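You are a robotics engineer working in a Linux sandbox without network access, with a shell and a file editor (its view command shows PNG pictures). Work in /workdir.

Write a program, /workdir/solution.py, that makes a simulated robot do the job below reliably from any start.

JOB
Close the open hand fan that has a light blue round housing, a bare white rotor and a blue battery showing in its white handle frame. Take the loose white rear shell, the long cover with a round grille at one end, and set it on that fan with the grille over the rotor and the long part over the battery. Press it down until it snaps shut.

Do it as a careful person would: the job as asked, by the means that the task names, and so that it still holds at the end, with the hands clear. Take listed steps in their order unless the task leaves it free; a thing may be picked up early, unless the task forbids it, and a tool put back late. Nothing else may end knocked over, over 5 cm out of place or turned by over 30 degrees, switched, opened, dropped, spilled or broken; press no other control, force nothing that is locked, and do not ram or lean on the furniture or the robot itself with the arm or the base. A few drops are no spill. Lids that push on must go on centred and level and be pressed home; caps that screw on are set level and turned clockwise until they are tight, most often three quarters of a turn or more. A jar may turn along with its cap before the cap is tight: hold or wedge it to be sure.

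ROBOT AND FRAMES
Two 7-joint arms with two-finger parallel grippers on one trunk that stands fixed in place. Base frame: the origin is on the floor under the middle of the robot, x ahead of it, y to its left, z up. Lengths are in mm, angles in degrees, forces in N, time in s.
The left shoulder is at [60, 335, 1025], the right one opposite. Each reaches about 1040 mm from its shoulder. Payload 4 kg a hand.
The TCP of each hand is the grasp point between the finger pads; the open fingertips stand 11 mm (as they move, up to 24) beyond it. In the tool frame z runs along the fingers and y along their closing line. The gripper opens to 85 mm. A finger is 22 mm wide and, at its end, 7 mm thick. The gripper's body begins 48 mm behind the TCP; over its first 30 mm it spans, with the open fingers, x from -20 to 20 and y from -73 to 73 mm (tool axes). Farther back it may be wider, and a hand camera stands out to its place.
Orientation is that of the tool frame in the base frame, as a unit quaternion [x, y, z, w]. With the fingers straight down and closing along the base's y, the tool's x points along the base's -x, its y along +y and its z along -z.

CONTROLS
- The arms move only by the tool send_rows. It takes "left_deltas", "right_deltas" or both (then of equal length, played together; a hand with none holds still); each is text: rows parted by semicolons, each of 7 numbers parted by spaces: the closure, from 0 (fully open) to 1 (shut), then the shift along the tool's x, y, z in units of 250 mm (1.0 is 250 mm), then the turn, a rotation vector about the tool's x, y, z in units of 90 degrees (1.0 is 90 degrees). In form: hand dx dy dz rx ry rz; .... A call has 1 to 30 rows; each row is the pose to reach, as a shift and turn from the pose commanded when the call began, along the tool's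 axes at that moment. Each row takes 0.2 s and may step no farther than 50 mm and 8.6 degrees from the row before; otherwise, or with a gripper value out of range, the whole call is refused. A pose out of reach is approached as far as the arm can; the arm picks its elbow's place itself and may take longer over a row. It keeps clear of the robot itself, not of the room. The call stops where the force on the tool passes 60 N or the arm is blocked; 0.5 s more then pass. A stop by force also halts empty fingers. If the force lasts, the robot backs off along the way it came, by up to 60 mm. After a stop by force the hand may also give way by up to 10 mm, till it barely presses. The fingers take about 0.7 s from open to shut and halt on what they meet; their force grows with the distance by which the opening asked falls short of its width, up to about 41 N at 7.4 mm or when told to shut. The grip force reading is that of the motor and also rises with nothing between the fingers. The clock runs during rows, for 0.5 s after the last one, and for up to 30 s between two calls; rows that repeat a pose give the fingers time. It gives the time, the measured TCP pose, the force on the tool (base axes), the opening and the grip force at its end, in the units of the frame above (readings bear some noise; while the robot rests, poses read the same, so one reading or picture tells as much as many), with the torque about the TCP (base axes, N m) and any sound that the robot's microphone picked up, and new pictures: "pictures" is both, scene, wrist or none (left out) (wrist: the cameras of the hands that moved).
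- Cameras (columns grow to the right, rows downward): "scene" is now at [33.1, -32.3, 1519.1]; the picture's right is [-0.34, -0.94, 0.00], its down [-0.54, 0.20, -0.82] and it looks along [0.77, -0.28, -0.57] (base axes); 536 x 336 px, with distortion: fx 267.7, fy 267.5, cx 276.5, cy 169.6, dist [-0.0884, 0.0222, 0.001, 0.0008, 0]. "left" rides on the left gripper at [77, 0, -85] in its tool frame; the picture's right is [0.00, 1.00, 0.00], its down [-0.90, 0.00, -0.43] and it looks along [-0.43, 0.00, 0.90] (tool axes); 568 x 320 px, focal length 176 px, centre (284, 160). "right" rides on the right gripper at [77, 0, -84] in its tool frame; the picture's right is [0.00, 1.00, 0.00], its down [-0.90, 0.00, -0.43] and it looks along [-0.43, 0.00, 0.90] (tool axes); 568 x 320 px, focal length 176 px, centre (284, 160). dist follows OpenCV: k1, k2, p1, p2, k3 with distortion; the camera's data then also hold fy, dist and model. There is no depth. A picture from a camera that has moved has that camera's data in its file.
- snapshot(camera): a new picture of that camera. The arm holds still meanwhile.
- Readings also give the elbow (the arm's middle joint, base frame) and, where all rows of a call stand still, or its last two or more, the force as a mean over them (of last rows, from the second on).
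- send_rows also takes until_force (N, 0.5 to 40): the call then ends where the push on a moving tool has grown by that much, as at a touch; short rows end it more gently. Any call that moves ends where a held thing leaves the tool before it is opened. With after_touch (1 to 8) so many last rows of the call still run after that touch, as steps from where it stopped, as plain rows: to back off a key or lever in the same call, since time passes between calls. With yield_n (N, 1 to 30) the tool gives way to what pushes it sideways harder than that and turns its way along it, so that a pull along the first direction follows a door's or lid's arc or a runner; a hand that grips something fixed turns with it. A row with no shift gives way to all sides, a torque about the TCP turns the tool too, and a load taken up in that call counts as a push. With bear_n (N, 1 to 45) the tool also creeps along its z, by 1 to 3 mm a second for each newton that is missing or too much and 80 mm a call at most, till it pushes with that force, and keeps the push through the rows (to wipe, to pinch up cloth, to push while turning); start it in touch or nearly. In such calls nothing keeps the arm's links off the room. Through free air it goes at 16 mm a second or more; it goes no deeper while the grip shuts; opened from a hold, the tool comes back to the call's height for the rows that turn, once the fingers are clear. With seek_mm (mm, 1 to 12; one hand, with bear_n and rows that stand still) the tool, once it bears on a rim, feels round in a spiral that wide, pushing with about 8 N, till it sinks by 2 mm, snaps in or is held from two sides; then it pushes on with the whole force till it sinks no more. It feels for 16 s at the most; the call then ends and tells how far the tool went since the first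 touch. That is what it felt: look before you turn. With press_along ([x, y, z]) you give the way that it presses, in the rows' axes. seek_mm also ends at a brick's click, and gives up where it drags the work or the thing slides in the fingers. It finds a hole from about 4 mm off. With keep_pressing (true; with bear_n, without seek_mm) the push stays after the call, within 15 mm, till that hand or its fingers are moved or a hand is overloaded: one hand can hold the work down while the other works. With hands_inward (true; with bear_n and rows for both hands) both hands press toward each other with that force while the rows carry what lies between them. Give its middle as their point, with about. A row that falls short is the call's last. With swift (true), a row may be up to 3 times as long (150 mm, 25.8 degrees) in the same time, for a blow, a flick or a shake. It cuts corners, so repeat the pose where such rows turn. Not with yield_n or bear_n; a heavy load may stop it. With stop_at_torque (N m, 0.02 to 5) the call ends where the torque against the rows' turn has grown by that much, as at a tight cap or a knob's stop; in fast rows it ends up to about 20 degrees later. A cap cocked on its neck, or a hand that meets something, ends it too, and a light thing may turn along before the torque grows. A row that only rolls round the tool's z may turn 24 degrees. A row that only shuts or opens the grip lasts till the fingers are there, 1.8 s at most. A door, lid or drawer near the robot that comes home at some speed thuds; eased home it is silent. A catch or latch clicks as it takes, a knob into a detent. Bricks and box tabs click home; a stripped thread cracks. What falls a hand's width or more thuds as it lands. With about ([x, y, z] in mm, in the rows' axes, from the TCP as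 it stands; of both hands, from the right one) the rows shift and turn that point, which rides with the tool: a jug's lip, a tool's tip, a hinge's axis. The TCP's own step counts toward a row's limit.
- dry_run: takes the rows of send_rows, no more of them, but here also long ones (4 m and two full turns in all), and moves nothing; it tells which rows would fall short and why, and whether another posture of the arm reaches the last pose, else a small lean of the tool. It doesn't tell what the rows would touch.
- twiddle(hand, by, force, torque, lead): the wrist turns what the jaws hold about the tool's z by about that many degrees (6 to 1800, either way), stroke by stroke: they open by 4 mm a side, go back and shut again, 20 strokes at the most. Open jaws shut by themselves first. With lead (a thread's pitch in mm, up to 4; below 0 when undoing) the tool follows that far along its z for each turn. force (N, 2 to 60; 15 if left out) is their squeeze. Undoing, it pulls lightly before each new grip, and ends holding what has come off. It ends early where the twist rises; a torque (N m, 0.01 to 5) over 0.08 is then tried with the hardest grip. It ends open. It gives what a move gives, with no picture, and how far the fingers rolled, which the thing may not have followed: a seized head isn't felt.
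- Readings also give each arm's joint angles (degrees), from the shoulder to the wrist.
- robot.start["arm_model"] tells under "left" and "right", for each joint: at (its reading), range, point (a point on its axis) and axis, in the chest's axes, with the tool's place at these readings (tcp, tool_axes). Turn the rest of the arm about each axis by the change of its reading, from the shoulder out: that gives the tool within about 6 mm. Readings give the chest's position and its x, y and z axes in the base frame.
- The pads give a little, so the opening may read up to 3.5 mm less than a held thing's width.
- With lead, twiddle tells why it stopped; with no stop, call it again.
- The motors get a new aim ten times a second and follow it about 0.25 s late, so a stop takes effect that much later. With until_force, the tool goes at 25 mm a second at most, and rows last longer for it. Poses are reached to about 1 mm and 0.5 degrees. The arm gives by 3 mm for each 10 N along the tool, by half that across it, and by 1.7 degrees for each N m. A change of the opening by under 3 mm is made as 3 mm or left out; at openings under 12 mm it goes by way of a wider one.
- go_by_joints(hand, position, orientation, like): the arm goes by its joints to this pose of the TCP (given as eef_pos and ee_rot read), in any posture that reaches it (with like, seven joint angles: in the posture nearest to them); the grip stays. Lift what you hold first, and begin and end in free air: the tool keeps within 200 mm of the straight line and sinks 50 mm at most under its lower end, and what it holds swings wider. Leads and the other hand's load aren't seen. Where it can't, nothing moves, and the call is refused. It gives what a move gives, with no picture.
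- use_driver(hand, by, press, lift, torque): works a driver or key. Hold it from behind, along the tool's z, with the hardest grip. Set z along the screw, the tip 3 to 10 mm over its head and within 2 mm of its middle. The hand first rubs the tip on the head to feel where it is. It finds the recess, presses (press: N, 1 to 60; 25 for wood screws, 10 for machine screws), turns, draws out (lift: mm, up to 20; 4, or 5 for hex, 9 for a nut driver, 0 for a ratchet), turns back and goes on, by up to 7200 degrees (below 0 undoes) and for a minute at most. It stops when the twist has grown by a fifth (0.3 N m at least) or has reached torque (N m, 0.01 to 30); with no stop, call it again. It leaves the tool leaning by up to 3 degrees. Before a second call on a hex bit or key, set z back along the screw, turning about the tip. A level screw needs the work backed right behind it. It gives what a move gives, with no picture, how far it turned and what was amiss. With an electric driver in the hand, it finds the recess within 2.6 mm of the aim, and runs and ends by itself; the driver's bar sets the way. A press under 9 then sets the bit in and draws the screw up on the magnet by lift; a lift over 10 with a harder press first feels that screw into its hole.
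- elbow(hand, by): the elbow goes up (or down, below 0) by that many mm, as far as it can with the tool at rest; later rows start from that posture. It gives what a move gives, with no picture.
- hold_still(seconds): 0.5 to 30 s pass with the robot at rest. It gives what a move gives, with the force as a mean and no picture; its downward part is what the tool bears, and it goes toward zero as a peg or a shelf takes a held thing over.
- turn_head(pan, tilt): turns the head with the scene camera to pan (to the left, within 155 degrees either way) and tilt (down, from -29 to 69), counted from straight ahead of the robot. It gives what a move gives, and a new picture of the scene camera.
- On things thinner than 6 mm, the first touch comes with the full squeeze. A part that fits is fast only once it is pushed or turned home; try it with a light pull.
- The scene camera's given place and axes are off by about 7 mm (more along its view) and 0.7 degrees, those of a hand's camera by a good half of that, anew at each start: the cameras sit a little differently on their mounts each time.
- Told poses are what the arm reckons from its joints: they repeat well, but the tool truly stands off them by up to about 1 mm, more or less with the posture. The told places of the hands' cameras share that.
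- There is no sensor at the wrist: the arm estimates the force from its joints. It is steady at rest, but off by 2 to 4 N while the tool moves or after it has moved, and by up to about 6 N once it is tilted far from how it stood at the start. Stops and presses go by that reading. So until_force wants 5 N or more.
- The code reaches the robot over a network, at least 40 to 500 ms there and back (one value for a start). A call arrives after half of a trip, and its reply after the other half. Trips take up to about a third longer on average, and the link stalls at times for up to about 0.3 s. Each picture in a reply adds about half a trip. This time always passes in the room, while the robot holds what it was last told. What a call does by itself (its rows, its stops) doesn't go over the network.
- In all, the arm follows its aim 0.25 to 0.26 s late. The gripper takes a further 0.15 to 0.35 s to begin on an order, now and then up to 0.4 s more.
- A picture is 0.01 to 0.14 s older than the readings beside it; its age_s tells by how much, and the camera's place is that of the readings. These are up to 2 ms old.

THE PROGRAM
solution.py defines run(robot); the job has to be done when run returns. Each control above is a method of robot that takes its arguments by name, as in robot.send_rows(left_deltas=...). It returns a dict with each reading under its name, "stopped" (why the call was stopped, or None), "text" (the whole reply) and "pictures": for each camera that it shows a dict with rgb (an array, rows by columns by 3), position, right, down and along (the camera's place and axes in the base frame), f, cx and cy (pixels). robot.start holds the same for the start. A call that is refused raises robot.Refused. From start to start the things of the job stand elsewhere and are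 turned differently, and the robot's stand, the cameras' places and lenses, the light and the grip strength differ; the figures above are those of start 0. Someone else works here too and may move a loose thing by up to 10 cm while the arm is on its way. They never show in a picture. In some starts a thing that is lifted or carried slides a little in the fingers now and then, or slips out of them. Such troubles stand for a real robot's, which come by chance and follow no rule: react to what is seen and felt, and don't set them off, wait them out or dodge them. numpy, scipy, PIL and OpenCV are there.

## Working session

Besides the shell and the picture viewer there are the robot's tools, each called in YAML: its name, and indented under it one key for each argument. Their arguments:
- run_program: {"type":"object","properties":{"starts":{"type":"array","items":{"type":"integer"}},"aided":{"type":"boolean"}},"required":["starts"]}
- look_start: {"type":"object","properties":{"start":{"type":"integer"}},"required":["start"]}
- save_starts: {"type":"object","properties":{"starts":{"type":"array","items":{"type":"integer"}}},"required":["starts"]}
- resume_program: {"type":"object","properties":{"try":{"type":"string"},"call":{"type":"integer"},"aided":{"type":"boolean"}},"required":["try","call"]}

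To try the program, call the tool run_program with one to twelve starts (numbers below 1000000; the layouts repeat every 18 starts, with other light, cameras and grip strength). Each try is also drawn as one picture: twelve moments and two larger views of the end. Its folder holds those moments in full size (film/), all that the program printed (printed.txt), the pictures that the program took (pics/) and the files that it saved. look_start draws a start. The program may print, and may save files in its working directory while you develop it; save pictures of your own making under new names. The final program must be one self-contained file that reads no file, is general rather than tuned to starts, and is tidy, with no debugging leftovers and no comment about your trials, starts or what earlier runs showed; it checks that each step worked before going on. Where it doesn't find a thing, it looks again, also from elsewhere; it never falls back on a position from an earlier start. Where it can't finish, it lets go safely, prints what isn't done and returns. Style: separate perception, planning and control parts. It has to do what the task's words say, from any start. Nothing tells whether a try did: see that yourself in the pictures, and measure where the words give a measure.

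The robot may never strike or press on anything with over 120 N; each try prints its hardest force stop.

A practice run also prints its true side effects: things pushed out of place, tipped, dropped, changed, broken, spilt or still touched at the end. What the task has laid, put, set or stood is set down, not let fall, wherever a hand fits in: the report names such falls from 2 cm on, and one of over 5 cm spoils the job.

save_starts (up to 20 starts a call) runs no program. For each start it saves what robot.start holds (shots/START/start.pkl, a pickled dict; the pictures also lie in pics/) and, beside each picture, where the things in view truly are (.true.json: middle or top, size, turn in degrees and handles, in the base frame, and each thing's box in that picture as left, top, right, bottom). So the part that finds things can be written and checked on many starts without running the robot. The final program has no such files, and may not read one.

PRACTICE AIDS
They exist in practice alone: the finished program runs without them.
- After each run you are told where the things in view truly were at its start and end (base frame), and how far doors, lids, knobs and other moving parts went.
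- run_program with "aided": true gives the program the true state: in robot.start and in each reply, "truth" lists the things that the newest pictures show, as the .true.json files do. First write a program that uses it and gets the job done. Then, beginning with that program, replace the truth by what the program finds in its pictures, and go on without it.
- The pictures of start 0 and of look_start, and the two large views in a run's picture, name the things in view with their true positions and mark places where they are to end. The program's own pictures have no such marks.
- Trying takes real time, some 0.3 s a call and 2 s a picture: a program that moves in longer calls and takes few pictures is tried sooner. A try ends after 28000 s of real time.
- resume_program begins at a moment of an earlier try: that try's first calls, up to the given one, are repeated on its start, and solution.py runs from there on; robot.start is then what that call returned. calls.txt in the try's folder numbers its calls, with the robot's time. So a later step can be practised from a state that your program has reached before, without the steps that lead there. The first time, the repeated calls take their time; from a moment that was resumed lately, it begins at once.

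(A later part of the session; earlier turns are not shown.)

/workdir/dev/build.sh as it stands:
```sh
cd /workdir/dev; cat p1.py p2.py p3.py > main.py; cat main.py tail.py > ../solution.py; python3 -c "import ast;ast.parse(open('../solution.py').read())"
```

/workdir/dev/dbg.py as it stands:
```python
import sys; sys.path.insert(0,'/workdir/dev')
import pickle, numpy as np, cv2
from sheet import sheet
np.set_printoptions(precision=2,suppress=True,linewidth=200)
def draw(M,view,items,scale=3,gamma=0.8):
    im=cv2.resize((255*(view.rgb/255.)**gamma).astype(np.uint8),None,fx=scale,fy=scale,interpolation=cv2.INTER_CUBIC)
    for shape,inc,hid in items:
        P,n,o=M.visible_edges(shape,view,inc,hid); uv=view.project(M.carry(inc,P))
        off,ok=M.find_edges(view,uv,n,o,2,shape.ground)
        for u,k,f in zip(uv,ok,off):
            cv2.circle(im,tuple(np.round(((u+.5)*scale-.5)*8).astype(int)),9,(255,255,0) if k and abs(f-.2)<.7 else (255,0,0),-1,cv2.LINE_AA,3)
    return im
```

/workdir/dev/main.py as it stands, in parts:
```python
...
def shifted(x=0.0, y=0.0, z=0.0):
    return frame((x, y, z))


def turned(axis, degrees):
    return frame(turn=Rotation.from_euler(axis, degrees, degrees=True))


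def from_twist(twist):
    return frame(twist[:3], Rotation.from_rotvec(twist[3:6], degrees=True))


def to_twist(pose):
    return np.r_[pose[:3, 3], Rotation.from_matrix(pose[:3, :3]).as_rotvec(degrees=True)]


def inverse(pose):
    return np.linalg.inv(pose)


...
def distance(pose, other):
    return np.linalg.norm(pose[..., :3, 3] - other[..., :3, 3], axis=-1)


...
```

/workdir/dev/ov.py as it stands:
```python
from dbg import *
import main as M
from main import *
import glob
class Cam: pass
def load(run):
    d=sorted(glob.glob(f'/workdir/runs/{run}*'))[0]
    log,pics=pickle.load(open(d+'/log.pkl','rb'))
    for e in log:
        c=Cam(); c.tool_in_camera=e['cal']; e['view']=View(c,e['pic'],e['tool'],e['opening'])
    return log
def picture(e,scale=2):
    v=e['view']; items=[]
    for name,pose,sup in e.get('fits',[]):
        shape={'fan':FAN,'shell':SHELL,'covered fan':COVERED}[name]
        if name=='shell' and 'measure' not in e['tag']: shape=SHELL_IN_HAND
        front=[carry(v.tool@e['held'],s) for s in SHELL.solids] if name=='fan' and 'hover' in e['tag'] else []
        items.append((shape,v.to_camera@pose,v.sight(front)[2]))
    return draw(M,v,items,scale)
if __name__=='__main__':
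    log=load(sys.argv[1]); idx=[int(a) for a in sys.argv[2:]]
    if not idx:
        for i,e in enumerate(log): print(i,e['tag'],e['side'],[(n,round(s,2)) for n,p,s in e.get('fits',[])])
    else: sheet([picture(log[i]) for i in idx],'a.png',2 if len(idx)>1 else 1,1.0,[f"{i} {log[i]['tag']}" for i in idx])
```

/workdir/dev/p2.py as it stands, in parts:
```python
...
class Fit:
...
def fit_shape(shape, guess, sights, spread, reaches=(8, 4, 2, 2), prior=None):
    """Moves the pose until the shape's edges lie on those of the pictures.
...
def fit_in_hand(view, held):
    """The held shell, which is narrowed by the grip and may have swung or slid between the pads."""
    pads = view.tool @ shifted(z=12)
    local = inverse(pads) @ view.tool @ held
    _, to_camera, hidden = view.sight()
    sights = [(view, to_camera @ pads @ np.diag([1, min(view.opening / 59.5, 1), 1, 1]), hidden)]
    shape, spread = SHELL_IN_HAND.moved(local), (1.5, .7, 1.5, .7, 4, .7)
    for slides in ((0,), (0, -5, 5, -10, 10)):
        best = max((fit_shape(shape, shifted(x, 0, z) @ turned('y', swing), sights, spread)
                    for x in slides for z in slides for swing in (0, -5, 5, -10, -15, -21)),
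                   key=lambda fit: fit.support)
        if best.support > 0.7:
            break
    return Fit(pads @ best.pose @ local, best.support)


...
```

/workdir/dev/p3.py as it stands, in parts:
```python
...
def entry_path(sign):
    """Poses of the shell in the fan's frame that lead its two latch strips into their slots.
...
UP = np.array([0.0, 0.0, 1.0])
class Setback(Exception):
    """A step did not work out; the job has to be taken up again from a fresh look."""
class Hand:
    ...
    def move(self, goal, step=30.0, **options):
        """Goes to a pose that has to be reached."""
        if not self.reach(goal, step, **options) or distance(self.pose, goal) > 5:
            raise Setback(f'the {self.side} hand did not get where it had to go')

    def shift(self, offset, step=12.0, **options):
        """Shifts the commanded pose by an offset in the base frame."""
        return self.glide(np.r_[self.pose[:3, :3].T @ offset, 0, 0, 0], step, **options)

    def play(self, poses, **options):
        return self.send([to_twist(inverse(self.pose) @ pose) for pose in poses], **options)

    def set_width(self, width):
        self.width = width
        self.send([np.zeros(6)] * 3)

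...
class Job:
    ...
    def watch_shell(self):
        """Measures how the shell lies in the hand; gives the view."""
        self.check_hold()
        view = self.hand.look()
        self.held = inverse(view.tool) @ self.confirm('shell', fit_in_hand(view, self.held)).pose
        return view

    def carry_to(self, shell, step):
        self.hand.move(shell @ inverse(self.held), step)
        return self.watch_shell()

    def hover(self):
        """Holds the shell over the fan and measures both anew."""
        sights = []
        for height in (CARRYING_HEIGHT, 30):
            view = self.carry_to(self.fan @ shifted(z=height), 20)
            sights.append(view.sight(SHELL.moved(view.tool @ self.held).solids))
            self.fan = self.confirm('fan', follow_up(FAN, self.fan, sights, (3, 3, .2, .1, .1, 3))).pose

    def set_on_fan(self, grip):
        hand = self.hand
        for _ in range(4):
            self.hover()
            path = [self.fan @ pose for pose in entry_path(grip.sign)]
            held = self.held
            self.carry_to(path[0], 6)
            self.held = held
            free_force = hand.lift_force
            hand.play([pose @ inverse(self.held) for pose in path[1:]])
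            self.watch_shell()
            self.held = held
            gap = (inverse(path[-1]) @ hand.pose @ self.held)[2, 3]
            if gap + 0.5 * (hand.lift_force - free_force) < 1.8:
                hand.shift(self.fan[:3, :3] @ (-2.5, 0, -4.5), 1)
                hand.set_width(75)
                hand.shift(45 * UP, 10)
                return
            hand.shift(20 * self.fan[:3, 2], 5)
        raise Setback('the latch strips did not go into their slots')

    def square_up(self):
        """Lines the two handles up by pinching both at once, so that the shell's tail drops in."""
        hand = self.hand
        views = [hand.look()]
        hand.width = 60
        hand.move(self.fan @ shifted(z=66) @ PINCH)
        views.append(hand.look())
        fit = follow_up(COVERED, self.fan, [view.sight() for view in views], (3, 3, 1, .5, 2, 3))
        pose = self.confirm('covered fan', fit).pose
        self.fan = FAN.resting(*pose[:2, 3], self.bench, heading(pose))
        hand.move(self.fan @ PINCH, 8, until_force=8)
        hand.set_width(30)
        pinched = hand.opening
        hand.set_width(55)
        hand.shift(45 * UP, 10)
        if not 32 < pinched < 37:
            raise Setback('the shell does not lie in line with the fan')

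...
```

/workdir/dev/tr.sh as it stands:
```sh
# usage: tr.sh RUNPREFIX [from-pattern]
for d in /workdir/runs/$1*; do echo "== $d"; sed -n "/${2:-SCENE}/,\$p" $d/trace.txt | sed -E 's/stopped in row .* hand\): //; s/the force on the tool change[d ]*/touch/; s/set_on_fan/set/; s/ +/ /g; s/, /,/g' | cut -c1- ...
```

run_program:
  starts: [7,10,11,12,13,14]
  aided: true

```text
start 7: the program ran to its end; ended at 81 s after 48 calls; force stops 0; side effects: none; picture: runs/027_start7/film.png
truly, at the start (base frame, mm): handle frame middle [786.0, -22.0, 781.0], turned -88.0 degrees; box lid middle [775.0, -313.0, 881.0], turned to 100.0 degrees (shut 0.0, open 170.0); packed fan box middle [775.0, -157.0, 799.0], turned -90.0 degrees; empty fan box middle [775.0, -267.0, 799.0], turned -90.0 degrees; battery cell middle [751.0, -23.0, 777.0], turned -88.0 degrees; rear shell middle [733.0, 170.0, 779.0], turned -90.0 degrees; fan rotor middle [836.0, -20.0, 796.0], turned to 0.0 degrees (shut 0.0, open 360.0)
truly, at the end (base frame, mm): handle frame middle [791.0, -23.0, 781.0], turned -88.0 degrees; rear shell middle [791.0, -23.0, 793.0], turned -88.0 degrees; open hand fan middle [843.0, -21.0, 776.0], turned -88.0 degrees; packed fan box middle [775.0, -157.0, 799.0], turned -90.0 degrees; rubber stamp middle [935.0, -137.0, 798.0], turned -90.0 degrees; charger switch middle [969.0, -62.0, 787.0], turned to -0.0 degrees (shut 0.0, open 20.0); cell charger middle [995.0, -40.0, 780.0], turned -90.0 degrees; empty fan box middle [775.0, -267.0, 799.0], turned -90.0 degrees; box lid middle [775.0, -313.0, 881.0], turned to 100.0 degrees (shut 0.0, open 170.0); cell charger cord middle [1066.0, 0.0, 769.0]; second left small parts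 cabinet drawer middle [1075.0, -185.0, 935.0], slid to 0.0 (shut 0.0, open 125.0); top left small parts cabinet drawer middle [1075.0, -185.0, 1008.0], slid to 0.0 (shut 0.0, open 125.0); third left small parts cabinet drawer middle [1075.0, -185.0, 862.0], slid to 0.0 (shut 0.0, open 125.0); cell charger plug middle [1112.0, 40.0, 830.0], turned -90.0 degrees; bottom left small parts cabinet drawer middle [1075.0, -185.0, 789.0], slid to 0.0 (shut 0.0, open 125.0); air speed tester middle [1054.0, 192.0, 778.0], turned -90.0 degrees
truly, parts that move: box lid turns from 0 (shut) to 170 (open) degrees: 100 at the start, 100 to 100 on the way, 100 at the end; fan rotor turns from 0 (shut) to 360 (open) degrees: 0 at the start, -0.1 to 0 on the way, -0.1 at the end; charger switch turns from 0 (shut) to 20 (open) degrees: -0 at the start, -0 to -0 on the way, -0 at the end; top left small parts cabinet drawer slides from 0 (shut) to 125 (open) mm: 0 at the start, 0 to 0 on the way, 0 at the end; second left small parts cabinet drawer slides from 0 (shut) to 125 (open) mm: 0 at the start, 0 to 0 on the way, 0 at the end; top second small parts cabinet drawer slides from 0 (shut) to 125 (open) mm: 0 at the start, 0 to 0 on the way, 0 at the end; third left small parts cabinet drawer slides from 0 (shut) to 125 (open) mm: 0 at the start, 0 to 0 on the way, 0 at the end; driver lever turns from 0 (shut) to 7 (open) degrees: -0 at the start, -0 to -0 on the way, -0 at the end
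The shell has snapped shut on the fan.

start 10: the program ran to its end; ended at 75 s after 46 calls; force stops 0; side effects: none; picture: runs/027_start10/film.png
truly, at the start (base frame, mm): handle frame middle [786.0, -72.0, 781.0], turned -88.0 degrees; rear shell middle [733.0, 120.0, 779.0], turned -90.0 degrees; box lid middle [727.0, -411.0, 881.0], turned to 100.0 degrees (shut 0.0, open 170.0); packed fan box middle [727.0, -255.0, 799.0], turned -90.0 degrees; driver lever middle [831.0, 303.0, 802.0], turned to -0.0 degrees (shut 0.0, open 7.0); electric screwdriver middle [822.0, 300.0, 778.0], turned -71.0 degrees; empty fan box middle [727.0, -365.0, 799.0], turned -90.0 degrees; battery cell middle [751.0, -73.0, 777.0], turned -88.0 degrees
truly, at the end (base frame, mm): handle frame middle [789.0, -71.0, 781.0], turned -89.0 degrees; rear shell middle [789.0, -71.0, 793.0], turned -89.0 degrees; fan rotor middle [839.0, -70.0, 796.0], turned to 0.0 degrees (shut 0.0, open 360.0); battery cell middle [754.0, -71.0, 777.0], turned -89.0 degrees; open hand fan middle [841.0, -70.0, 776.0], turned -89.0 degrees; packed fan box middle [727.0, -255.0, 799.0], turned -90.0 degrees; charger switch middle [969.0, -112.0, 787.0], turned to -0.0 degrees (shut 0.0, open 20.0); rubber stamp middle [887.0, -235.0, 798.0], turned -90.0 degrees; cell charger middle [995.0, -90.0, 780.0], turned -90.0 degrees; second left small parts cabinet drawer middle [1075.0, -235.0, 935.0], slid to 0.0 (shut 0.0, open 125.0); cell charger cord middle [1066.0, -50.0, 769.0]; empty fan box middle [727.0, -365.0, 799.0], turned -90.0 degrees; top left small parts cabinet drawer middle [1075.0, -235.0, 1008.0], slid to 0.0 (shut 0.0, open 125.0); third left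 small parts cabinet drawer middle [1075.0, -235.0, 862.0], slid to 0.0 (shut 0.0, open 125.0); cell charger plug middle [1112.0, -10.0, 830.0], turned -90.0 degrees; box lid middle [727.0, -411.0, 881.0], turned to 100.0 degrees (shut 0.0, open 170.0)
truly, parts that move: box lid turns from 0 (shut) to 170 (open) degrees: 100 at the start, 100 to 100 on the way, 100 at the end; driver lever turns from 0 (shut) to 7 (open) degrees: -0 at the start, -0 to -0 on the way, -0 at the end; fan rotor turns from 0 (shut) to 360 (open) degrees: 0 at the start, 0 to 0 on the way, 0 at the end; charger switch turns from 0 (shut) to 20 (open) degrees: -0 at the start, -0 to -0 on the way, -0 at the end; top left small parts cabinet drawer slides from 0 (shut) to 125 (open) mm: 0 at the start, 0 to 0 on the way, 0 at the end; second left small parts cabinet drawer slides from 0 (shut) to 125 (open) mm: 0 at the start, 0 to 0 on the way, 0 at the end; third left small parts cabinet drawer slides from 0 (shut) to 125 (open) mm: 0 at the start, 0 to 0 on the way, 0 at the end; bottom left small parts cabinet drawer slides from 0 (shut) to 125 (open) mm: 0 at the start, 0 to 0 on the way, 0 at the end
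The shell has snapped shut on the fan.

start 11: the program ran to its end; ended at 89 s after 48 calls; force stops 0; side effects: none; picture: runs/027_start11/film.png
truly, at the start (base frame, mm): handle frame middle [786.0, -122.0, 781.0], turned -88.0 degrees; box lid middle [775.0, -431.0, 881.0], turned to 100.0 degrees (shut 0.0, open 170.0); packed fan box middle [775.0, -275.0, 799.0], turned -90.0 degrees; empty fan box middle [775.0, -385.0, 799.0], turned -90.0 degrees; battery cell middle [751.0, -123.0, 777.0], turned -88.0 degrees; rear shell middle [733.0, 70.0, 779.0], turned -90.0 degrees; fan rotor middle [836.0, -120.0, 796.0], turned to 0.0 degrees (shut 0.0, open 360.0); wiping cloth middle [741.0, -562.0, 763.0], its own corners [[663.0, -489.0, 767.0], [669.0, -636.0, 763.0], [816.0, -634.0, 764.0], [810.0, -486.0, 763.0]], 100% lying open; open hand fan middle [838.0, -120.0, 776.0], turned -88.0 degrees; driver lever middle [831.0, 253.0, 802.0], turned to -0.0 degrees (shut 0.0, open 7.0); electric screwdriver middle [822.0, 250.0, 778.0], turned -71.0 degrees; rubber stamp middle [935.0, -255.0, 798.0], turned -90.0 degrees
truly, at the end (base frame, mm): handle frame middle [791.0, -121.0, 781.0], turned -89.0 degrees; rear shell middle [791.0, -121.0, 793.0], turned -89.0 degrees; fan rotor middle [841.0, -120.0, 796.0], turned to 0.1 degrees (shut 0.0, open 360.0); battery cell middle [756.0, -122.0, 777.0], turned -89.0 degrees; open hand fan middle [843.0, -120.0, 776.0], turned -89.0 degrees; packed fan box middle [775.0, -275.0, 799.0], turned -90.0 degrees; charger switch middle [969.0, -162.0, 787.0], turned to -0.0 degrees (shut 0.0, open 20.0); rubber stamp middle [935.0, -255.0, 798.0], turned -90.0 degrees; cell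 charger middle [995.0, -140.0, 780.0], turned -90.0 degrees; empty fan box middle [775.0, -385.0, 799.0], turned -90.0 degrees; box lid middle [775.0, -431.0, 881.0], turned to 100.0 degrees (shut 0.0, open 170.0); cell charger cord middle [1066.0, -100.0, 769.0]; second left small parts cabinet drawer middle [1075.0, -284.0, 935.0], slid to 0.0 (shut 0.0, open 125.0); top left small parts cabinet drawer middle [1075.0, -284.0, 1008.0], slid to 0.0 (shut 0.0, open 125.0); third left small parts cabinet drawer middle [1075.0, -284.0, 862.0], slid to 0.0 (shut 0.0, open 125.0); cell charger plug middle [1112.0, -60.0, 830.0], turned -90.0 degrees
truly, parts that move: box lid turns from 0 (shut) to 170 (open) degrees: 100 at the start, 100 to 100 on the way, 100 at the end; fan rotor turns from 0 (shut) to 360 (open) degrees: 0 at the start, 0 to 0.1 on the way, 0.1 at the end; driver lever turns from 0 (shut) to 7 (open) degrees: -0 at the start, -0 to -0 on the way, -0 at the end; charger switch turns from 0 (shut) to 20 (open) degrees: -0 at the start, -0 to -0 on the way, -0 at the end; top left small parts cabinet drawer slides from 0 (shut) to 125 (open) mm: 0 at the start, 0 to 0 on the way, 0 at the end; second left small parts cabinet drawer slides from 0 (shut) to 125 (open) mm: 0 at the start, 0 to 0 on the way, 0 at the end; third left small parts cabinet drawer slides from 0 (shut) to 125 (open) mm: 0 at the start, 0 to 0 on the way, 0 at the end; bottom left small parts cabinet drawer slides from 0 (shut) to 125 (open) mm: 0 at the start, 0 to 0 on the way, 0 at the end
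The shell has snapped shut on the fan.

start 12: the program ran to its end; ended at 81 s after 46 calls; force stops 0; side effects: none; picture: runs/027_start12/film.png
truly, at the start (base frame, mm): handle frame middle [736.0, -122.0, 781.0], turned -88.0 degrees; rear shell middle [683.0, 70.0, 779.0], turned -90.0 degrees; packed fan box middle [682.0, -305.0, 799.0], turned -90.0 degrees; battery cell middle [701.0, -123.0, 777.0], turned -88.0 degrees; box lid middle [682.0, -461.0, 881.0], turned to 100.0 degrees (shut 0.0, open 170.0); driver lever middle [781.0, 253.0, 802.0], turned to -0.0 degrees (shut 0.0, open 7.0); electric screwdriver middle [772.0, 250.0, 778.0], turned -71.0 degrees
truly, at the end (base frame, mm): handle frame middle [740.0, -122.0, 781.0], turned -89.0 degrees; rear shell middle [740.0, -122.0, 793.0], turned -89.0 degrees; fan rotor middle [790.0, -121.0, 796.0], turned to -0.1 degrees (shut 0.0, open 360.0); battery cell middle [705.0, -122.0, 777.0], turned -89.0 degrees; open hand fan middle [792.0, -121.0, 776.0], turned -89.0 degrees; packed fan box middle [682.0, -305.0, 799.0], turned -90.0 degrees; charger switch middle [919.0, -162.0, 787.0], turned to -0.0 degrees (shut 0.0, open 20.0); rubber stamp middle [842.0, -285.0, 798.0], turned -90.0 degrees; cell charger middle [945.0, -140.0, 780.0], turned -90.0 degrees; cell charger cord middle [1016.0, -100.0, 769.0]; second left small parts cabinet drawer middle [1025.0, -284.0, 935.0], slid to 0.0 (shut 0.0, open 125.0); empty fan box middle [682.0, -415.0, 799.0], turned -90.0 degrees; top left small parts cabinet drawer middle [1025.0, -284.0, 1008.0], slid to 0.0 (shut 0.0, open 125.0); third left small parts cabinet drawer middle [1025.0, -284.0, 862.0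], slid to 0.0 (shut 0.0, open 125.0); cell charger plug middle [1062.0, -60.0, 830.0], turned -90.0 degrees; box lid middle [682.0, -461.0, 881.0], turned to 100.0 degrees (shut 0.0, open 170.0)
truly, parts that move: box lid turns from 0 (shut) to 170 (open) degrees: 100 at the start, 100 to 100 on the way, 100 at the end; driver lever turns from 0 (shut) to 7 (open) degrees: -0 at the start, -0 to -0 on the way, -0 at the end; fan rotor turns from 0 (shut) to 360 (open) degrees: 0 at the start, -0.1 to 0 on the way, -0.1 at the end; charger switch turns from 0 (shut) to 20 (open) degrees: -0 at the start, -0 to -0 on the way, -0 at the end; top left small parts cabinet drawer slides from 0 (shut) to 125 (open) mm: 0 at the start, 0 to 0 on the way, 0 at the end; second left small parts cabinet drawer slides from 0 (shut) to 125 (open) mm: 0 at the start, 0 to 0 on the way, 0 at the end; direction slide slides from 0 (shut) to 6 (open) mm: 0 at the start, 0 to 0 on the way, 0 at the end; third left small parts cabinet drawer slides from 0 (shut) to 125 (open) mm: 0 at the start, 0 to 0 on the way, 0 at the end
The shell has snapped shut on the fan.

start 13: the program ran to its end; ended at 82 s after 46 calls; force stops 0; side effects: none; picture: runs/027_start13/film.png
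truly, at the start (base frame, mm): handle frame middle [786.0, -72.0, 781.0], turned -88.0 degrees; rear shell middle [733.0, 120.0, 779.0], turned -90.0 degrees; box lid middle [775.0, -358.0, 881.0], turned to 100.0 degrees (shut 0.0, open 170.0); packed fan box middle [775.0, -202.0, 799.0], turned -90.0 degrees; battery cell middle [751.0, -73.0, 777.0], turned -88.0 degrees; driver lever middle [831.0, 303.0, 802.0], turned to -0.0 degrees (shut 0.0, open 7.0); electric screwdriver middle [822.0, 300.0, 778.0], turned -71.0 degrees
truly, at the end (base frame, mm): handle frame middle [789.0, -70.0, 781.0], turned -88.0 degrees; rear shell middle [788.0, -70.0, 793.0], turned -89.0 degrees; fan rotor middle [838.0, -69.0, 796.0], turned to 0.1 degrees (shut 0.0, open 360.0); battery cell middle [754.0, -71.0, 777.0], turned -88.0 degrees; open hand fan middle [841.0, -69.0, 776.0], turned -88.0 degrees; packed fan box middle [775.0, -202.0, 799.0], turned -90.0 degrees; rubber stamp middle [935.0, -182.0, 798.0], turned -90.0 degrees; charger switch middle [969.0, -112.0, 787.0], turned to -0.0 degrees (shut 0.0, open 20.0); cell charger middle [995.0, -90.0, 780.0], turned -90.0 degrees; empty fan box middle [775.0, -312.0, 799.0], turned -90.0 degrees; box lid middle [775.0, -358.0, 881.0], turned to 100.0 degrees (shut 0.0, open 170.0); cell charger cord middle [1066.0, -50.0, 769.0]; second left small parts cabinet drawer middle [1075.0, -234.0, 935.0], slid to 0.0 (shut 0.0, open 125.0); top left small parts cabinet drawer middle [1075.0, -234.0, 1008.0], slid to 0.0 (shut 0.0, open 125.0); third left small parts cabinet drawer middle [1075.0, -234.0, 862.0], slid to 0.0 (shut 0.0, open 125.0); cell charger plug middle [1112.0, -10.0, 830.0], turned -90.0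 degrees
truly, parts that move: box lid turns from 0 (shut) to 170 (open) degrees: 100 at the start, 100 to 100 on the way, 100 at the end; driver lever turns from 0 (shut) to 7 (open) degrees: -0 at the start, -0 to -0 on the way, -0 at the end; fan rotor turns from 0 (shut) to 360 (open) degrees: 0 at the start, 0 to 0.1 on the way, 0.1 at the end; top left small parts cabinet drawer slides from 0 (shut) to 125 (open) mm: 0 at the start, 0 to 0 on the way, 0 at the end; second left small parts cabinet drawer slides from 0 (shut) to 125 (open) mm: 0 at the start, 0 to 0 on the way, 0 at the end; third left small parts cabinet drawer slides from 0 (shut) to 125 (open) mm: 0 at the start, 0 to 0 on the way, 0 at the end; charger switch turns from 0 (shut) to 20 (open) degrees: -0 at the start, -0 to -0 on the way, -0 at the end; fan button slides from 0 (shut) to 1 (open) mm: -0 at the start, -0 to -0 on the way, -0 at the end
The shell has snapped shut on the fan.

start 14: the program ran to its end; ended at 89 s after 46 calls; force stops 0; side effects: none; picture: runs/027_start14/film.png
truly, at the start (base frame, mm): handle frame middle [786.0, -22.0, 781.0], turned -88.0 degrees; rear shell middle [733.0, 170.0, 779.0], turned -90.0 degrees; packed fan box middle [742.0, -205.0, 799.0], turned -90.0 degrees; box lid middle [742.0, -361.0, 881.0], turned to 100.0 degrees (shut 0.0, open 170.0)
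truly, at the end (base frame, mm): handle frame middle [789.0, -22.0, 781.0], turned -89.0 degrees; rear shell middle [789.0, -21.0, 793.0], turned -90.0 degrees; fan rotor middle [839.0, -21.0, 796.0], turned to 0.0 degrees (shut 0.0, open 360.0); battery cell middle [754.0, -22.0, 777.0], turned -89.0 degrees; open hand fan middle [842.0, -21.0, 776.0], turned -89.0 degrees; packed fan box middle [742.0, -205.0, 799.0], turned -90.0 degrees; charger switch middle [969.0, -62.0, 787.0], turned to -0.0 degrees (shut 0.0, open 20.0); rubber stamp middle [902.0, -185.0, 798.0], turned -90.0 degrees; cell charger middle [995.0, -40.0, 780.0], turned -90.0 degrees; cell charger cord middle [1066.0, 0.0, 769.0]; empty fan box middle [742.0, -315.0, 799.0], turned -90.0 degrees; second left small parts cabinet drawer middle [1075.0, -185.0, 935.0], slid to 0.0 (shut 0.0, open 125.0); top left small parts cabinet drawer middle [1075.0, -185.0, 1008.0], slid to 0.0 (shut 0.0, open 125.0); third left small parts cabinet drawer middle [1075.0, -185.0, 862.0], slid to 0.0 (shut 0.0, open 125.0); cell charger plug middle [1112.0, 40.0, 830.0], turned -90.0 degrees; box lid middle [742.0, -361.0, 881.0], turned to 100.0 degrees (shut 0.0, open 170.0)
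truly, parts that move: box lid turns from 0 (shut) to 170 (open) degrees: 100 at the start, 100 to 100 on the way, 100 at the end; fan rotor turns from 0 (shut) to 360 (open) degrees: 0 at the start, 0 to 0.1 on the way, 0 at the end; top left small parts cabinet drawer slides from 0 (shut) to 125 (open) mm: 0 at the start, 0 to 0 on the way, 0 at the end; second left small parts cabinet drawer slides from 0 (shut) to 125 (open) mm: 0 at the start, 0 to 0 on the way, 0 at the end; top second small parts cabinet drawer slides from 0 (shut) to 125 (open) mm: 0 at the start, 0 to 0 on the way, 0 at the end; third left small parts cabinet drawer slides from 0 (shut) to 125 (open) mm: 0 at the start, 0 to 0 on the way, 0 at the end; second second small parts cabinet drawer slides from 0 (shut) to 125 (open) mm: 0 at the start, 0 to 0 on the way, 0 at the end; driver lever turns from 0 (shut) to 7 (open) degrees: -0 at the start, -0 to -0 on the way, -0 at the end
The shell has snapped shut on the fan.
```

```bash
cd /workdir; sh dev/tr.sh 027 | grep -E "==|SCENE|FIT (pick|set) shell|FIT set.hover shell|set [lr]" | cut -c1-140 | sed -E 's/FIT (pick|set|set.hover) shell \[[^]]*\]/\1/' | awk '/^==/{n=0} /^ [0-9.]+ set [lr]/{n++; if(n==1||n==5) next} {print}'
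```

```text
== /workdir/runs/027_start10
SCENE [837.2 -70.1 790.3 1.9 -7.1 0. ] [784.2 120. 774.7 0.3 -6.1 0.2] Grip(side='right',sign=1,lean=30) 3.52
pick 0.86 
pick 0.9 [ 0.3 0.2 -1.1 -0.1 0.1 -0.3]
set.hover 0.88 [ 2.3 1.3 -0. 2.5 -5. 2. ]
set.hover 0.86 [-0.3 -0.1 0.6 0.1 0.1 0.2]
set 0.91 [-0.1 -0. 0.1 0. 0. 0.1]
 38.1 set r [-0.5 -1.6 7.5 0.3 0.4 -0.1] F [-0.7 -0.5 2.6] o 59.3 34.9 frame[786,-73,781]1/7 shell[785,-73,801]2/7
set 0.88 [-0.1 -0. 0.1 -0. 0. 0.1]
 40.4 set r [-1.9 -0.8 3.2 0.5 -0.2 -0.2] F [0. 1. 1.6] o 59.3 34.9 frame[786,-72,781]1/7 shell[784,-72,796]2/8
 42.0 set r [822.9 -74.7 817. ] F [-0.2 0.9 0.6] o 75.1 0.0 frame[786,-72,781]1/7 shell[783,-72,795]2/9
== /workdir/runs/027_start11
SCENE [ 837.2 -121.2 789.3 1.6 -6.8 -0.7] [784.2 69.4 774.3 0. -6.1 0.4] Grip(side='right',sign=1,lean=30) 3.56
pick 0.86 
pick 0.9 [-0. 0.1 -1. -0.1 0. -0.7]
set.hover 0.78 [-0. -0.3 0. -0.1 -0. -0.1]
set.hover 0.88 [-0.2 -0. 0.6 0.2 0.1 0.6]
set 0.86 [ 0. -0. 0. 0. -0. -0.]
 44.1 set r [-0. -0.9 7.8 0.3 -0.4 0.1] F [-1.5 0.1 1. ] o 59.7 44.7 frame[786,-122,781]2/7 shell[784,-122,801]2/8
set 0.87 [ 0. 0. -0. -0. 0. 0.]
 46.9 set r [-2.9 -1.2 4.4 0.3 -0.4 0.1] F [-0.9 0.2 1.7] o 59.7 44.9 frame[786,-122,781]2/7 shell[782,-123,797]2/8
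 48.7 set r [ 822.5 -124.7 816.4] F [-1. 0. 1.9] o 75.1 0.1 frame[786,-122,781]2/7 shell[782,-122,795]2/9
== /workdir/runs/027_start12
SCENE [ 789.3 -121.7 786.9 2. -7.3 -0.3] [735.1 69.4 771.4 -0. -6.3 0.1] Grip(side='right',sign=1,lean=30) 2.98
pick 0.83 
pick 0.87 [-0.3 0.2 -1. -0.1 -0. -0.5]
set.hover 0.84 [ 0.3 0. -0.1 -0.1 0. 0. ]
set.hover 0.82 [-0.1 -0.3 0.5 0.1 0.1 0.2]
set 0.83 [ 0.2 0.1 -0. 0. -0.1 0.2]
 41.7 set r [-0.2 -1.3 7.3 -0.2 0.1 -0.2] F [ 0.3 -0.1 -2.4] o 59.7 21.4 frame[736,-122,781]1/7 shell[735,-122,800]1/7
set 0.81 [-0.2 0. 0.1 0. 0. 0.2]
 44.3 set r [-2.4 -1. 4.3 -0.2 0.1 -0.3] F [ 0.6 0. -1.8] o 59.7 20.9 frame[736,-123,781]1/7 shell[734,-122,796]1/7
 46.0 set r [ 772.7 -125.5 815.5] F [ 0.7 0.2 -3.1] o 75.3 0.1 frame[736,-122,781]1/7 shell[732,-123,795]1/9
== /workdir/runs/027_start13
SCENE [840.4 -70.4 785.6 1.6 -7. 0.2] [786.4 121.7 771.5 -0.2 -6.4 0.4] Grip(side='right',sign=1,lean=30) 3.71
pick 0.82 
pick 0.84 [ 0.4 0.2 -0.9 0.3 0. -0.6]
set.hover 0.81 [-0.1 -0.1 -0. 0. 0. -0. ]
set.hover 0.84 [-0.2 -0.2 0.7 0. -0.1 0.4]
set 0.82 [-0.1 -0.1 0. -0. 0. 0. ]
 42.0 set r [-0.2 -0.5 7.3 0.1 0.2 -0. ] F [ 0.9 -0.6 -1.1] o 59.7 30.4 frame[786,-72,781]2/7 shell[786,-71,800]2/7
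set 0.81 [-0.2 -0.1 0.1 -0. 0. 0. ]
 45.2 set r [-2.7 -0.3 3.6 0.1 0.2 -0. ] F [1.6 0. 0.9] o 59.7 30.5 frame[787,-72,781]2/6 shell[784,-71,796]2/7
 47.8 set r [823.3 -75.3 815.2] F [ 1.5 0.8 -2.3] o 75.3 0.1 frame[786,-72,781]2/7 shell[782,-72,795]2/9
== /workdir/runs/027_start14
SCENE [839.8 -21.3 785.6 1.7 -6.7 0.3] [786.6 170.8 768.8 -0.3 -6.5 0.7] Grip(side='right',sign=1,lean=30) 4.21
pick 0.85 
pick 0.89 [ 2.8 1.1 -1.1 2.7 -5.2 -0.7]
set.hover 0.77 [ 0.5 0.5 0.2 1.4 -2.7 2.3]
set.hover 0.88 [-0. 0. 0.6 0. 0. 0.3]
set 0.89 [ 0.1 0.1 -0. 0.1 0. 0. ]
 44.6 set r [-0.2 -1.4 7.9 -0.4 0.5 0.3] F [-0.3 0. 2.1] o 59.2 21.6 frame[786,-23,781]1/7 shell[787,-23,800]2/6
set 0.71 [-15.3 -5.7 5.5 -0.1 1.7 0.2]
 51.1 set r [-1.8 -1.3 5.1 -0.2 0.3 0. ] F [1.4 0.7 3.2] o 59.2 21.8 frame[786,-23,781]1/7 shell[786,-23,798]2/5
 53.5 set r [824.9 -26.1 816.7] F [0.2 2.1 0. ] o 75.3 0.0 frame[786,-23,781]1/7 shell[786,-23,797]2/4
== /workdir/runs/027_start7
SCENE [838. -21. 789.3 2. -6.7 -0. ] [785.6 170.3 770.4 -0.1 -6.2 0.1] Grip(side='left',sign=-1,lean=30) 4.46
pick 0.93 
pick 0.98 [ 0.6 -0. -1. 0.2 0.1 0.6]
set.hover 0.82 [ 2.5 -1.3 -0.1 -2.7 -4.9 0.2]
set.hover 0.9 [ 0.1 -0.2 0.4 -0.4 0. -0.4]
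set 0.93 [ 0.1 0. 0.1 0.1 -0. -0.2]
 39.1 set l [-0.1 0.3 8.2 -0.1 -0. 0.1] F [0.5 0. 0.7] o 59.5 29.7 frame[786,-21,781]3/7 shell[785,-22,801]2/8
set 0.9 [ 0.1 -0.1 0.1 -0. -0. -0.2]
 41.4 set l [-2.3 0.3 3.7 -0.2 0. 0.1] F [0.9 0.8 0.1] o 59.5 29.9 frame[786,-22,781]3/7 shell[783,-22,796]2/8
 43.1 set l [821.8 -16. 819.4] F [0.8 0.8 0.3] o 75.2 0.1 frame[786,-22,781]3/7 shell[783,-22,795]3/9
```

```bash
cd /workdir; sh dev/tr.sh 027 square_up | grep -E "==|press|covered|o 3[0-9]\.[0-9] 3" | cut -c1-150 | sed -E 's/ press [lr]//'
```

```text
== /workdir/runs/027_start10
FIT square_up covered fan [834.7 -69.9 790.9 1.8 -9.2 0.2] 0.82 [-2.3 -0.2 1.4 0.5 -1.3 -0. ]
 56.7 [771.5 -72.4 842.3] F [ 0. -0.3 0.2] o 0.0 27.8 frame[786,-71,781]1/7 shell[783,-71,795]1/9
 58.1 [771.4 -71.7 828.2] F [ 0.6 0.2 -0.7] o 0.0 28.0 frame[786,-71,781]1/7 shell[783,-71,795]1/9
 62.5 [785.2 -71.5 829.3] F [-0.4 0.7 0.3] o 0.0 25.0 frame[787,-72,781]1/6 shell[788,-72,794]1/6
 63.7 [781.6 -72.1 829.8] F [-0.2 0.5 -0.2] o 0.0 28.3 frame[787,-71,781]1/7 shell[787,-71,793]1/7
 65.9 [781.4 -70.8 821.2] F [-0.2 0.4 0.6] o 0.0 24.5 touchframe[787,-71,781]1/7 shell[787,-71,793]1/7
 68.1 [782.3 -70.3 820.6] F [-2.1 -0.6 11.6] o 0.0 24.9 frame[788,-71,780]1/7 shell[788,-70,793]1/7
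 70.3 [782.8 -70.3 820.5] F [-3.1 -1.1 16.6] o 0.0 24.5 snap frame[789,-70,780]1/7 shell[789,-70,793]1/7
== /workdir/runs/027_start11
FIT square_up covered fan [ 833.7 -120.7 791. 2.1 -8.8 0.3] 0.74 [-3. -0.9 1.4 0.7 -1. 0.6]
 65.1 [ 770.6 -122.4 842.4] F [-1.5 -0.6 0.7] o 0.0 34.9 frame[786,-122,781]2/7 shell[782,-122,795]2/9
 66.7 [ 769.9 -123.3 827.8] F [-1.1 -0.7 1.3] o 0.0 34.5 frame[786,-122,781]2/7 shell[782,-122,795]2/9
 71.2 [ 784.8 -122.9 829.7] F [-2.6 0.3 0.5] o 0.0 35.3 frame[787,-122,781]1/7 shell[787,-122,794]2/6
 72.6 [ 780.2 -123.3 829.7] F [-0.9 0. 0.4] o 0.0 35.0 frame[786,-122,781]1/7 shell[787,-122,793]1/7
 74.9 [ 780. -122.5 820.8] F [-0.5 -0.7 2.5] o 0.0 35.1 touchframe[787,-122,781]1/7 shell[787,-122,793]2/7
 77.3 [ 781.4 -122.3 820.2] F [-3.5 -0.8 12.1] o 0.0 35.2 frame[787,-122,780]1/7 shell[788,-122,793]2/7
 79.7 [ 782.2 -122.2 820.1] F [-3.5 -0.8 17.1] o 0.0 35.0 frame[789,-122,780]1/7 shell[789,-121,793]2/7
 82.0 [ 783. -121.7 820. ] F [-3.5 -1.3 20. ] o 0.0 34.9 frame[789,-121,780]1/7 shell[790,-121,793]2/7
 84.4 [ 783.8 -121.8 820. ] F [-5. -2. 22.7] o 0.0 35.2 snap frame[791,-121,780]1/7 shell[791,-121,793]1/7
== /workdir/runs/027_start12
FIT square_up covered fan [ 784.5 -121.3 790.9 1.3 -9. 0.3] 0.8 [-3.2 -1.6 2.2 0.4 -1.3 -0. ]
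 62.0 [ 720.8 -122.5 841.6] F [-0.3 0.2 -1.4] o 0.0 26.6 frame[736,-122,781]1/7 shell[732,-123,795]1/9
 63.5 [ 721. -123.1 826.2] F [-1.8 -1.1 -1.3] o 0.0 26.3 frame[736,-122,781]1/7 shell[732,-123,795]1/9
 68.1 [ 734.6 -121.9 828. ] F [-0.6 -0.3 -1.8] o 0.0 23.1 frame[736,-122,781]1/7 shell[737,-122,793]1/7
 69.4 [ 731.1 -122.6 828. ] F [-0.1 -0.6 -1.7] o 0.0 27.1 frame[736,-122,781]1/7 shell[737,-123,793]1/7
 71.5 [ 731. -121.9 820.8] F [-0.2 -1. -0.6] o 0.0 23.0 touchframe[737,-122,781]1/7 shell[737,-122,793]1/7
 73.9 [ 732.4 -121.6 820. ] F [-3.8 -0.5 11.3] o 0.0 23.3 frame[738,-122,780]1/7 shell[738,-121,793]1/7
 76.2 [ 733.2 -121.3 819.9] F [-5.1 -1.4 16.1] o 0.0 23.1 snap frame[739,-122,780]1/7 shell[739,-121,793]1/7
== /workdir/runs/027_start13
FIT square_up covered fan [833.3 -70.8 790.2 1.6 -8.9 0.4] 0.8 [-4.3 -0.5 2.2 0.6 -1.2 0.1]
 62.7 [769.5 -72.3 841.4] F [-0.8 0.8 -1.8] o 0.0 25.8 frame[786,-71,781]2/7 shell[782,-72,795]1/9
 64.3 [770.1 -72.3 825.9] F [-0.3 1.8 -0.6] o 0.0 25.6 frame[786,-71,781]2/7 shell[782,-72,795]1/9
 68.8 [783.7 -71.5 828. ] F [ 0.5 0.9 -1.6] o 0.0 33.6 frame[786,-71,781]2/7 shell[786,-71,793]1/7
 70.2 [780. -71.3 828.3] F [ 0.5 1.4 -1. ] o 0.0 26.0 frame[786,-71,781]2/7 shell[786,-71,793]1/7
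 72.5 [780.2 -72. 820.4] F [-0.2 1.4 -0.1] o 0.0 33.8 touchframe[786,-71,780]2/7 shell[786,-71,793]1/7
 74.7 [781.1 -71.5 819.8] F [-2.1 0.3 11.2] o 0.0 34.4 frame[787,-71,780]2/7 shell[788,-70,793]1/7
 76.9 [781.9 -70.8 819.7] F [-3. -0.4 15.7] o 0.0 33.8 snap frame[788,-70,780]2/7 shell[788,-70,793]1/7
== /workdir/runs/027_start14
FIT square_up covered fan [836.2 -22.5 789.1 1.5 -5.3 0.7] 0.8 [-2.7 -1.9 2.1 0.8 2.4 -0.1]
 69.6 [772.5 -24.2 839.6] F [-0.5 0.7 0.9] o 0.0 26.8 frame[786,-23,781]1/7 shell[786,-22,793]1/7
 71.1 [772.7 -24.2 825.6] F [0.3 0.8 1. ] o 0.0 26.8 frame[786,-23,781]1/7 shell[786,-22,793]1/7
 75.7 [786.4 -24.2 827.3] F [-1.7 0.9 -0.1] o 0.0 26.3 frame[787,-23,781]1/5 shell[788,-23,794]1/5
 77.0 [783.6 -24. 827.2] F [ 0.9 0.3 -0.5] o 0.0 26.3 frame[786,-23,781]1/7 shell[787,-22,793]0/7
 79.1 [783.1 -23.3 820.9] F [-0.2 1.6 0.6] o 0.0 25.8 touchframe[787,-22,781]1/7 shell[787,-22,793]0/7
 81.5 [784.1 -22.7 820.3] F [-2.3 -0.1 11.2] o 0.0 26.4 frame[788,-22,780]1/7 shell[788,-21,793]0/7
 83.8 [784.9 -22.7 820. ] F [-5.5 -1.5 17.9] o 0.0 25.8 snap frame[789,-21,780]1/7 shell[789,-21,793]0/7
== /workdir/runs/027_start7
FIT square_up covered fan [835.4 -20.1 791.3 2.4 -8.8 0.4] 0.8 [-2.4 0.6 1.5 0.3 -1.1 0.1]
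 58.0 [771.4 -22.7 842.4] F [0.5 0.2 0. ] o 0.0 30.9 frame[786,-22,781]3/7 shell[784,-22,795]3/9
 59.4 [772.1 -22.7 828.4] F [0.7 1.2 0.2] o 0.0 30.8 frame[786,-22,781]3/7 shell[784,-22,795]3/9
 63.8 [785.5 -22.2 829.4] F [-1.3 1.5 0.7] o 0.0 28.7 frame[787,-22,781]3/6 shell[788,-22,794]3/6
 65.0 [781.9 -22.1 829.2] F [1.5 0.9 1.4] o 0.0 31.7 frame[786,-22,781]3/7 shell[787,-21,793]2/7
 67.4 [781.9 -22.6 821.5] F [1.2 0.4 2.6] o 0.0 28.7 touchframe[787,-22,780]3/7 shell[787,-22,793]2/7
 69.6 [783.2 -23.4 821.1] F [-1.8 1.8 11.4] o 0.0 28.6 frame[788,-22,780]3/7 shell[788,-22,793]2/7
 71.8 [784.5 -23.8 820.7] F [-2.4 1.8 16.1] o 0.0 29.0 frame[789,-23,780]2/7 shell[789,-23,793]2/7
 74.0 [785. -24.2 820.7] F [-2.6 1.5 20.3] o 0.0 29.4 frame[790,-23,780]2/7 shell[790,-23,793]2/7
 76.2 [785.8 -24.6 820.8] F [-3.9 2.1 23.1] o 0.0 28.8 snap frame[791,-23,780]2/7 shell[791,-24,793]2/7
```

```bash
cd /workdir/dev; python3 ov.py 027_start14 | sed -n 7,13p;  python3 ov.py 027_start14 10 11
```

```text
6 pick right [('shell', np.float64(0.85))]
7 pick right [('shell', np.float64(0.89))]
8 set_on_fan.hover right [('shell', np.float64(0.77)), ('fan', np.float64(0.98))]
9 set_on_fan.hover right [('shell', np.float64(0.88)), ('fan', np.float64(0.96))]
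10 set_on_fan right [('shell', np.float64(0.89))]
11 set_on_fan right [('shell', np.float64(0.71))]
12 square_up right []
```

View /workdir/dev/a.png

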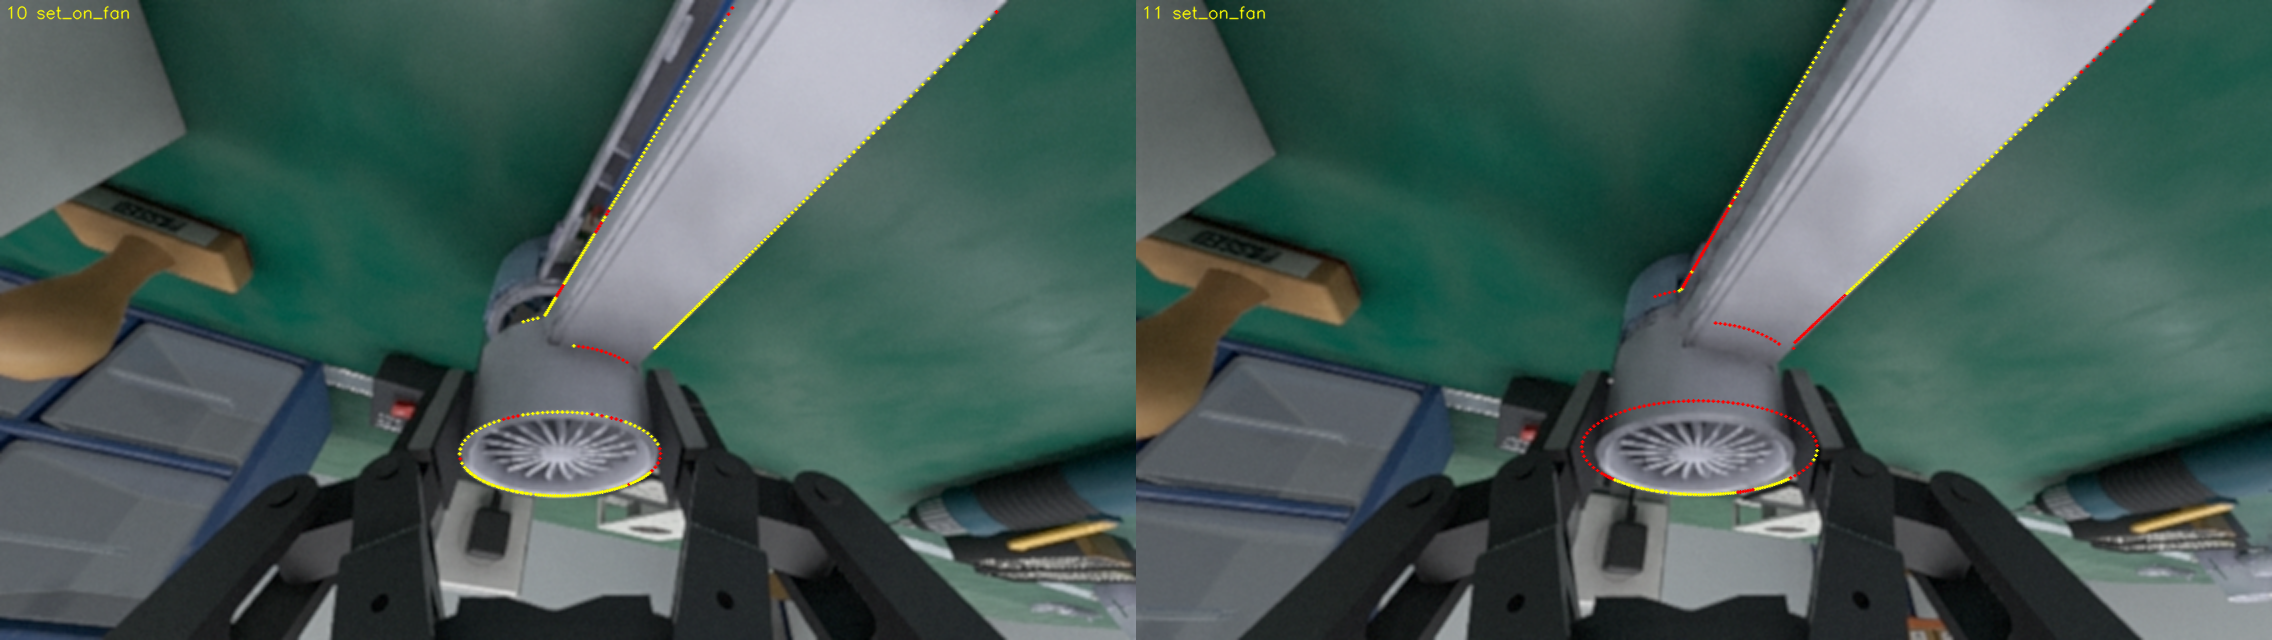

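```bash
cd /workdir/dev; python3 - <<'EOF'
p=open('p2.py').read()
i=p.index('    for slides in ((0,)'); j=p.index('    return Fit(pads @ best.pose')
p=p[:i]+'''    for slides in ((0,), (0, -6, 6)):
        best = max((fit_shape(shape, shifted(x, 0, z) @ turned('y', swing), sights, spread)
                    for x in slides for z in slides for swing in (0, -5, 5, -10, -15, -21)),
                   key=lambda fit: fit.support - 0.015 * distance(fit.pose, np.eye(4)))
        if best.support > 0.7:
            break
'''+p[j:]
open('p2.py','w').write(p)
p=open('p3.py').read()
i=p.index('    def set_on_fan'); j=p.index('    def square_up')
p=p[:i]+'''    def enter_slots(self, grip):
        """Leads the latch strips into their slots; tells whether the shell sank in freely."""
        hand = self.hand
        self.hover()
        path = [self.fan @ pose for pose in entry_path(grip.sign)]
        self.carry_to(path[0], 6)
        hand.move(path[0] @ inverse(self.held), 6)
        free_force = hand.lift_force
        hand.play([pose @ inverse(self.held) for pose in path[1:]])
        push = hand.lift_force - free_force
        self.watch_shell()
        miss = to_twist(inverse(path[-1]) @ hand.pose @ self.held)
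        return miss[2] + 0.5 * push < 2 and np.linalg.norm(miss[3:]) < 3

    def set_on_fan(self, grip):
        hand = self.hand
        for _ in range(4):
            if self.enter_slots(grip):
                hand.shift(self.fan[:3, :3] @ (-2.5, 0, -4.5), 1)
                hand.set_width(75)
                hand.shift(45 * UP, 10)
                return
            hand.shift(20 * self.fan[:3, 2], 5)
        raise Setback('the latch strips did not go into their slots')

'''+p[j:]
open('p3.py','w').write(p)
EOF
sed -i 's/set_on_fan\/set\//set_on_fan(.enter_slots)?\/set\//' tr.sh; sh build.sh; cat > t8.py <<'EOF'
from ov import *
np.set_printoptions(precision=1, suppress=True, linewidth=200)
for run in ('027_start14','027_start13','027_start7'):
  log=load(run)
  for k in (7,8,9,10,11):
    e=log[k]; f=fit_in_hand(e['view'],e['held']); print(run,k,round(f.support,2),to_twist(inverse(e['tool']@e['held'])@f.pose))
e=log[9]
for tw in ([5,0,0,0,0,0],[0,0,6,0,0,0],[-8,0,-5,0,8,0],[0,0,-9,0,14,0],[4,0,4,0,20,0]):
    pads=shifted(z=12); held=pads@from_twist(np.array(tw,float))@inverse(pads)@e['held']
    f=fit_in_hand(e['view'],held); print(tw,round(f.support,2),to_twist(inverse(e['tool']@e['held'])@f.pose))
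EOF
python3 t8.py
```

```text
027_start14 7 0.89 [ 2.8  1.1 -1.1  2.7 -5.2 -0.7]
027_start14 8 0.77 [ 0.5  0.5  0.2  1.4 -2.7  2.3]
027_start14 9 0.88 [-0.   0.   0.6  0.   0.   0.3]
027_start14 10 0.89 [ 0.1  0.1 -0.   0.1  0.   0. ]
027_start14 11 0.63 [ 0.8  0.2 -0.4 -0.3  0.4 -0.5]
027_start13 7 0.84 [ 0.4  0.2 -0.9  0.3  0.  -0.6]
027_start13 8 0.81 [-0.1 -0.1 -0.  -0.   0.  -0. ]
027_start13 9 0.84 [-0.2 -0.2  0.7  0.  -0.1  0.4]
027_start13 10 0.82 [-0.1 -0.1  0.  -0.   0.   0. ]
027_start13 11 0.81 [-0.2 -0.1  0.1 -0.   0.   0. ]
027_start7 7 0.98 [ 0.6 -0.  -1.   0.2  0.1  0.6]
027_start7 8 0.82 [ 2.5 -1.3 -0.1 -2.7 -4.9  0.2]
027_start7 9 0.9 [ 0.1 -0.2  0.4 -0.4  0.  -0.4]
027_start7 10 0.93 [ 0.1  0.   0.1  0.1 -0.  -0.2]
027_start7 11 0.9 [ 0.1 -0.1  0.1 -0.  -0.  -0.2]
[5, 0, 0, 0, 0, 0] 0.88 [-0.8  0.1  0.8 -0.3  0.  -0.4]
[0, 0, 6, 0, 0, 0] 0.91 [ 0.1 -0.2  0.4 -0.3  0.  -0.4]
[-8, 0, -5, 0, 8, 0] 0.89 [-0.2 -0.1  0.5 -0.4  0.  -0.4]
[0, 0, -9, 0, 14, 0] 0.88 [-1.   0.2  0.9 -0.3  0.  -0.4]
[4, 0, 4, 0, 20, 0] 0.88 [-0.4 -0.   0.6 -0.3  0.  -0.4]
```

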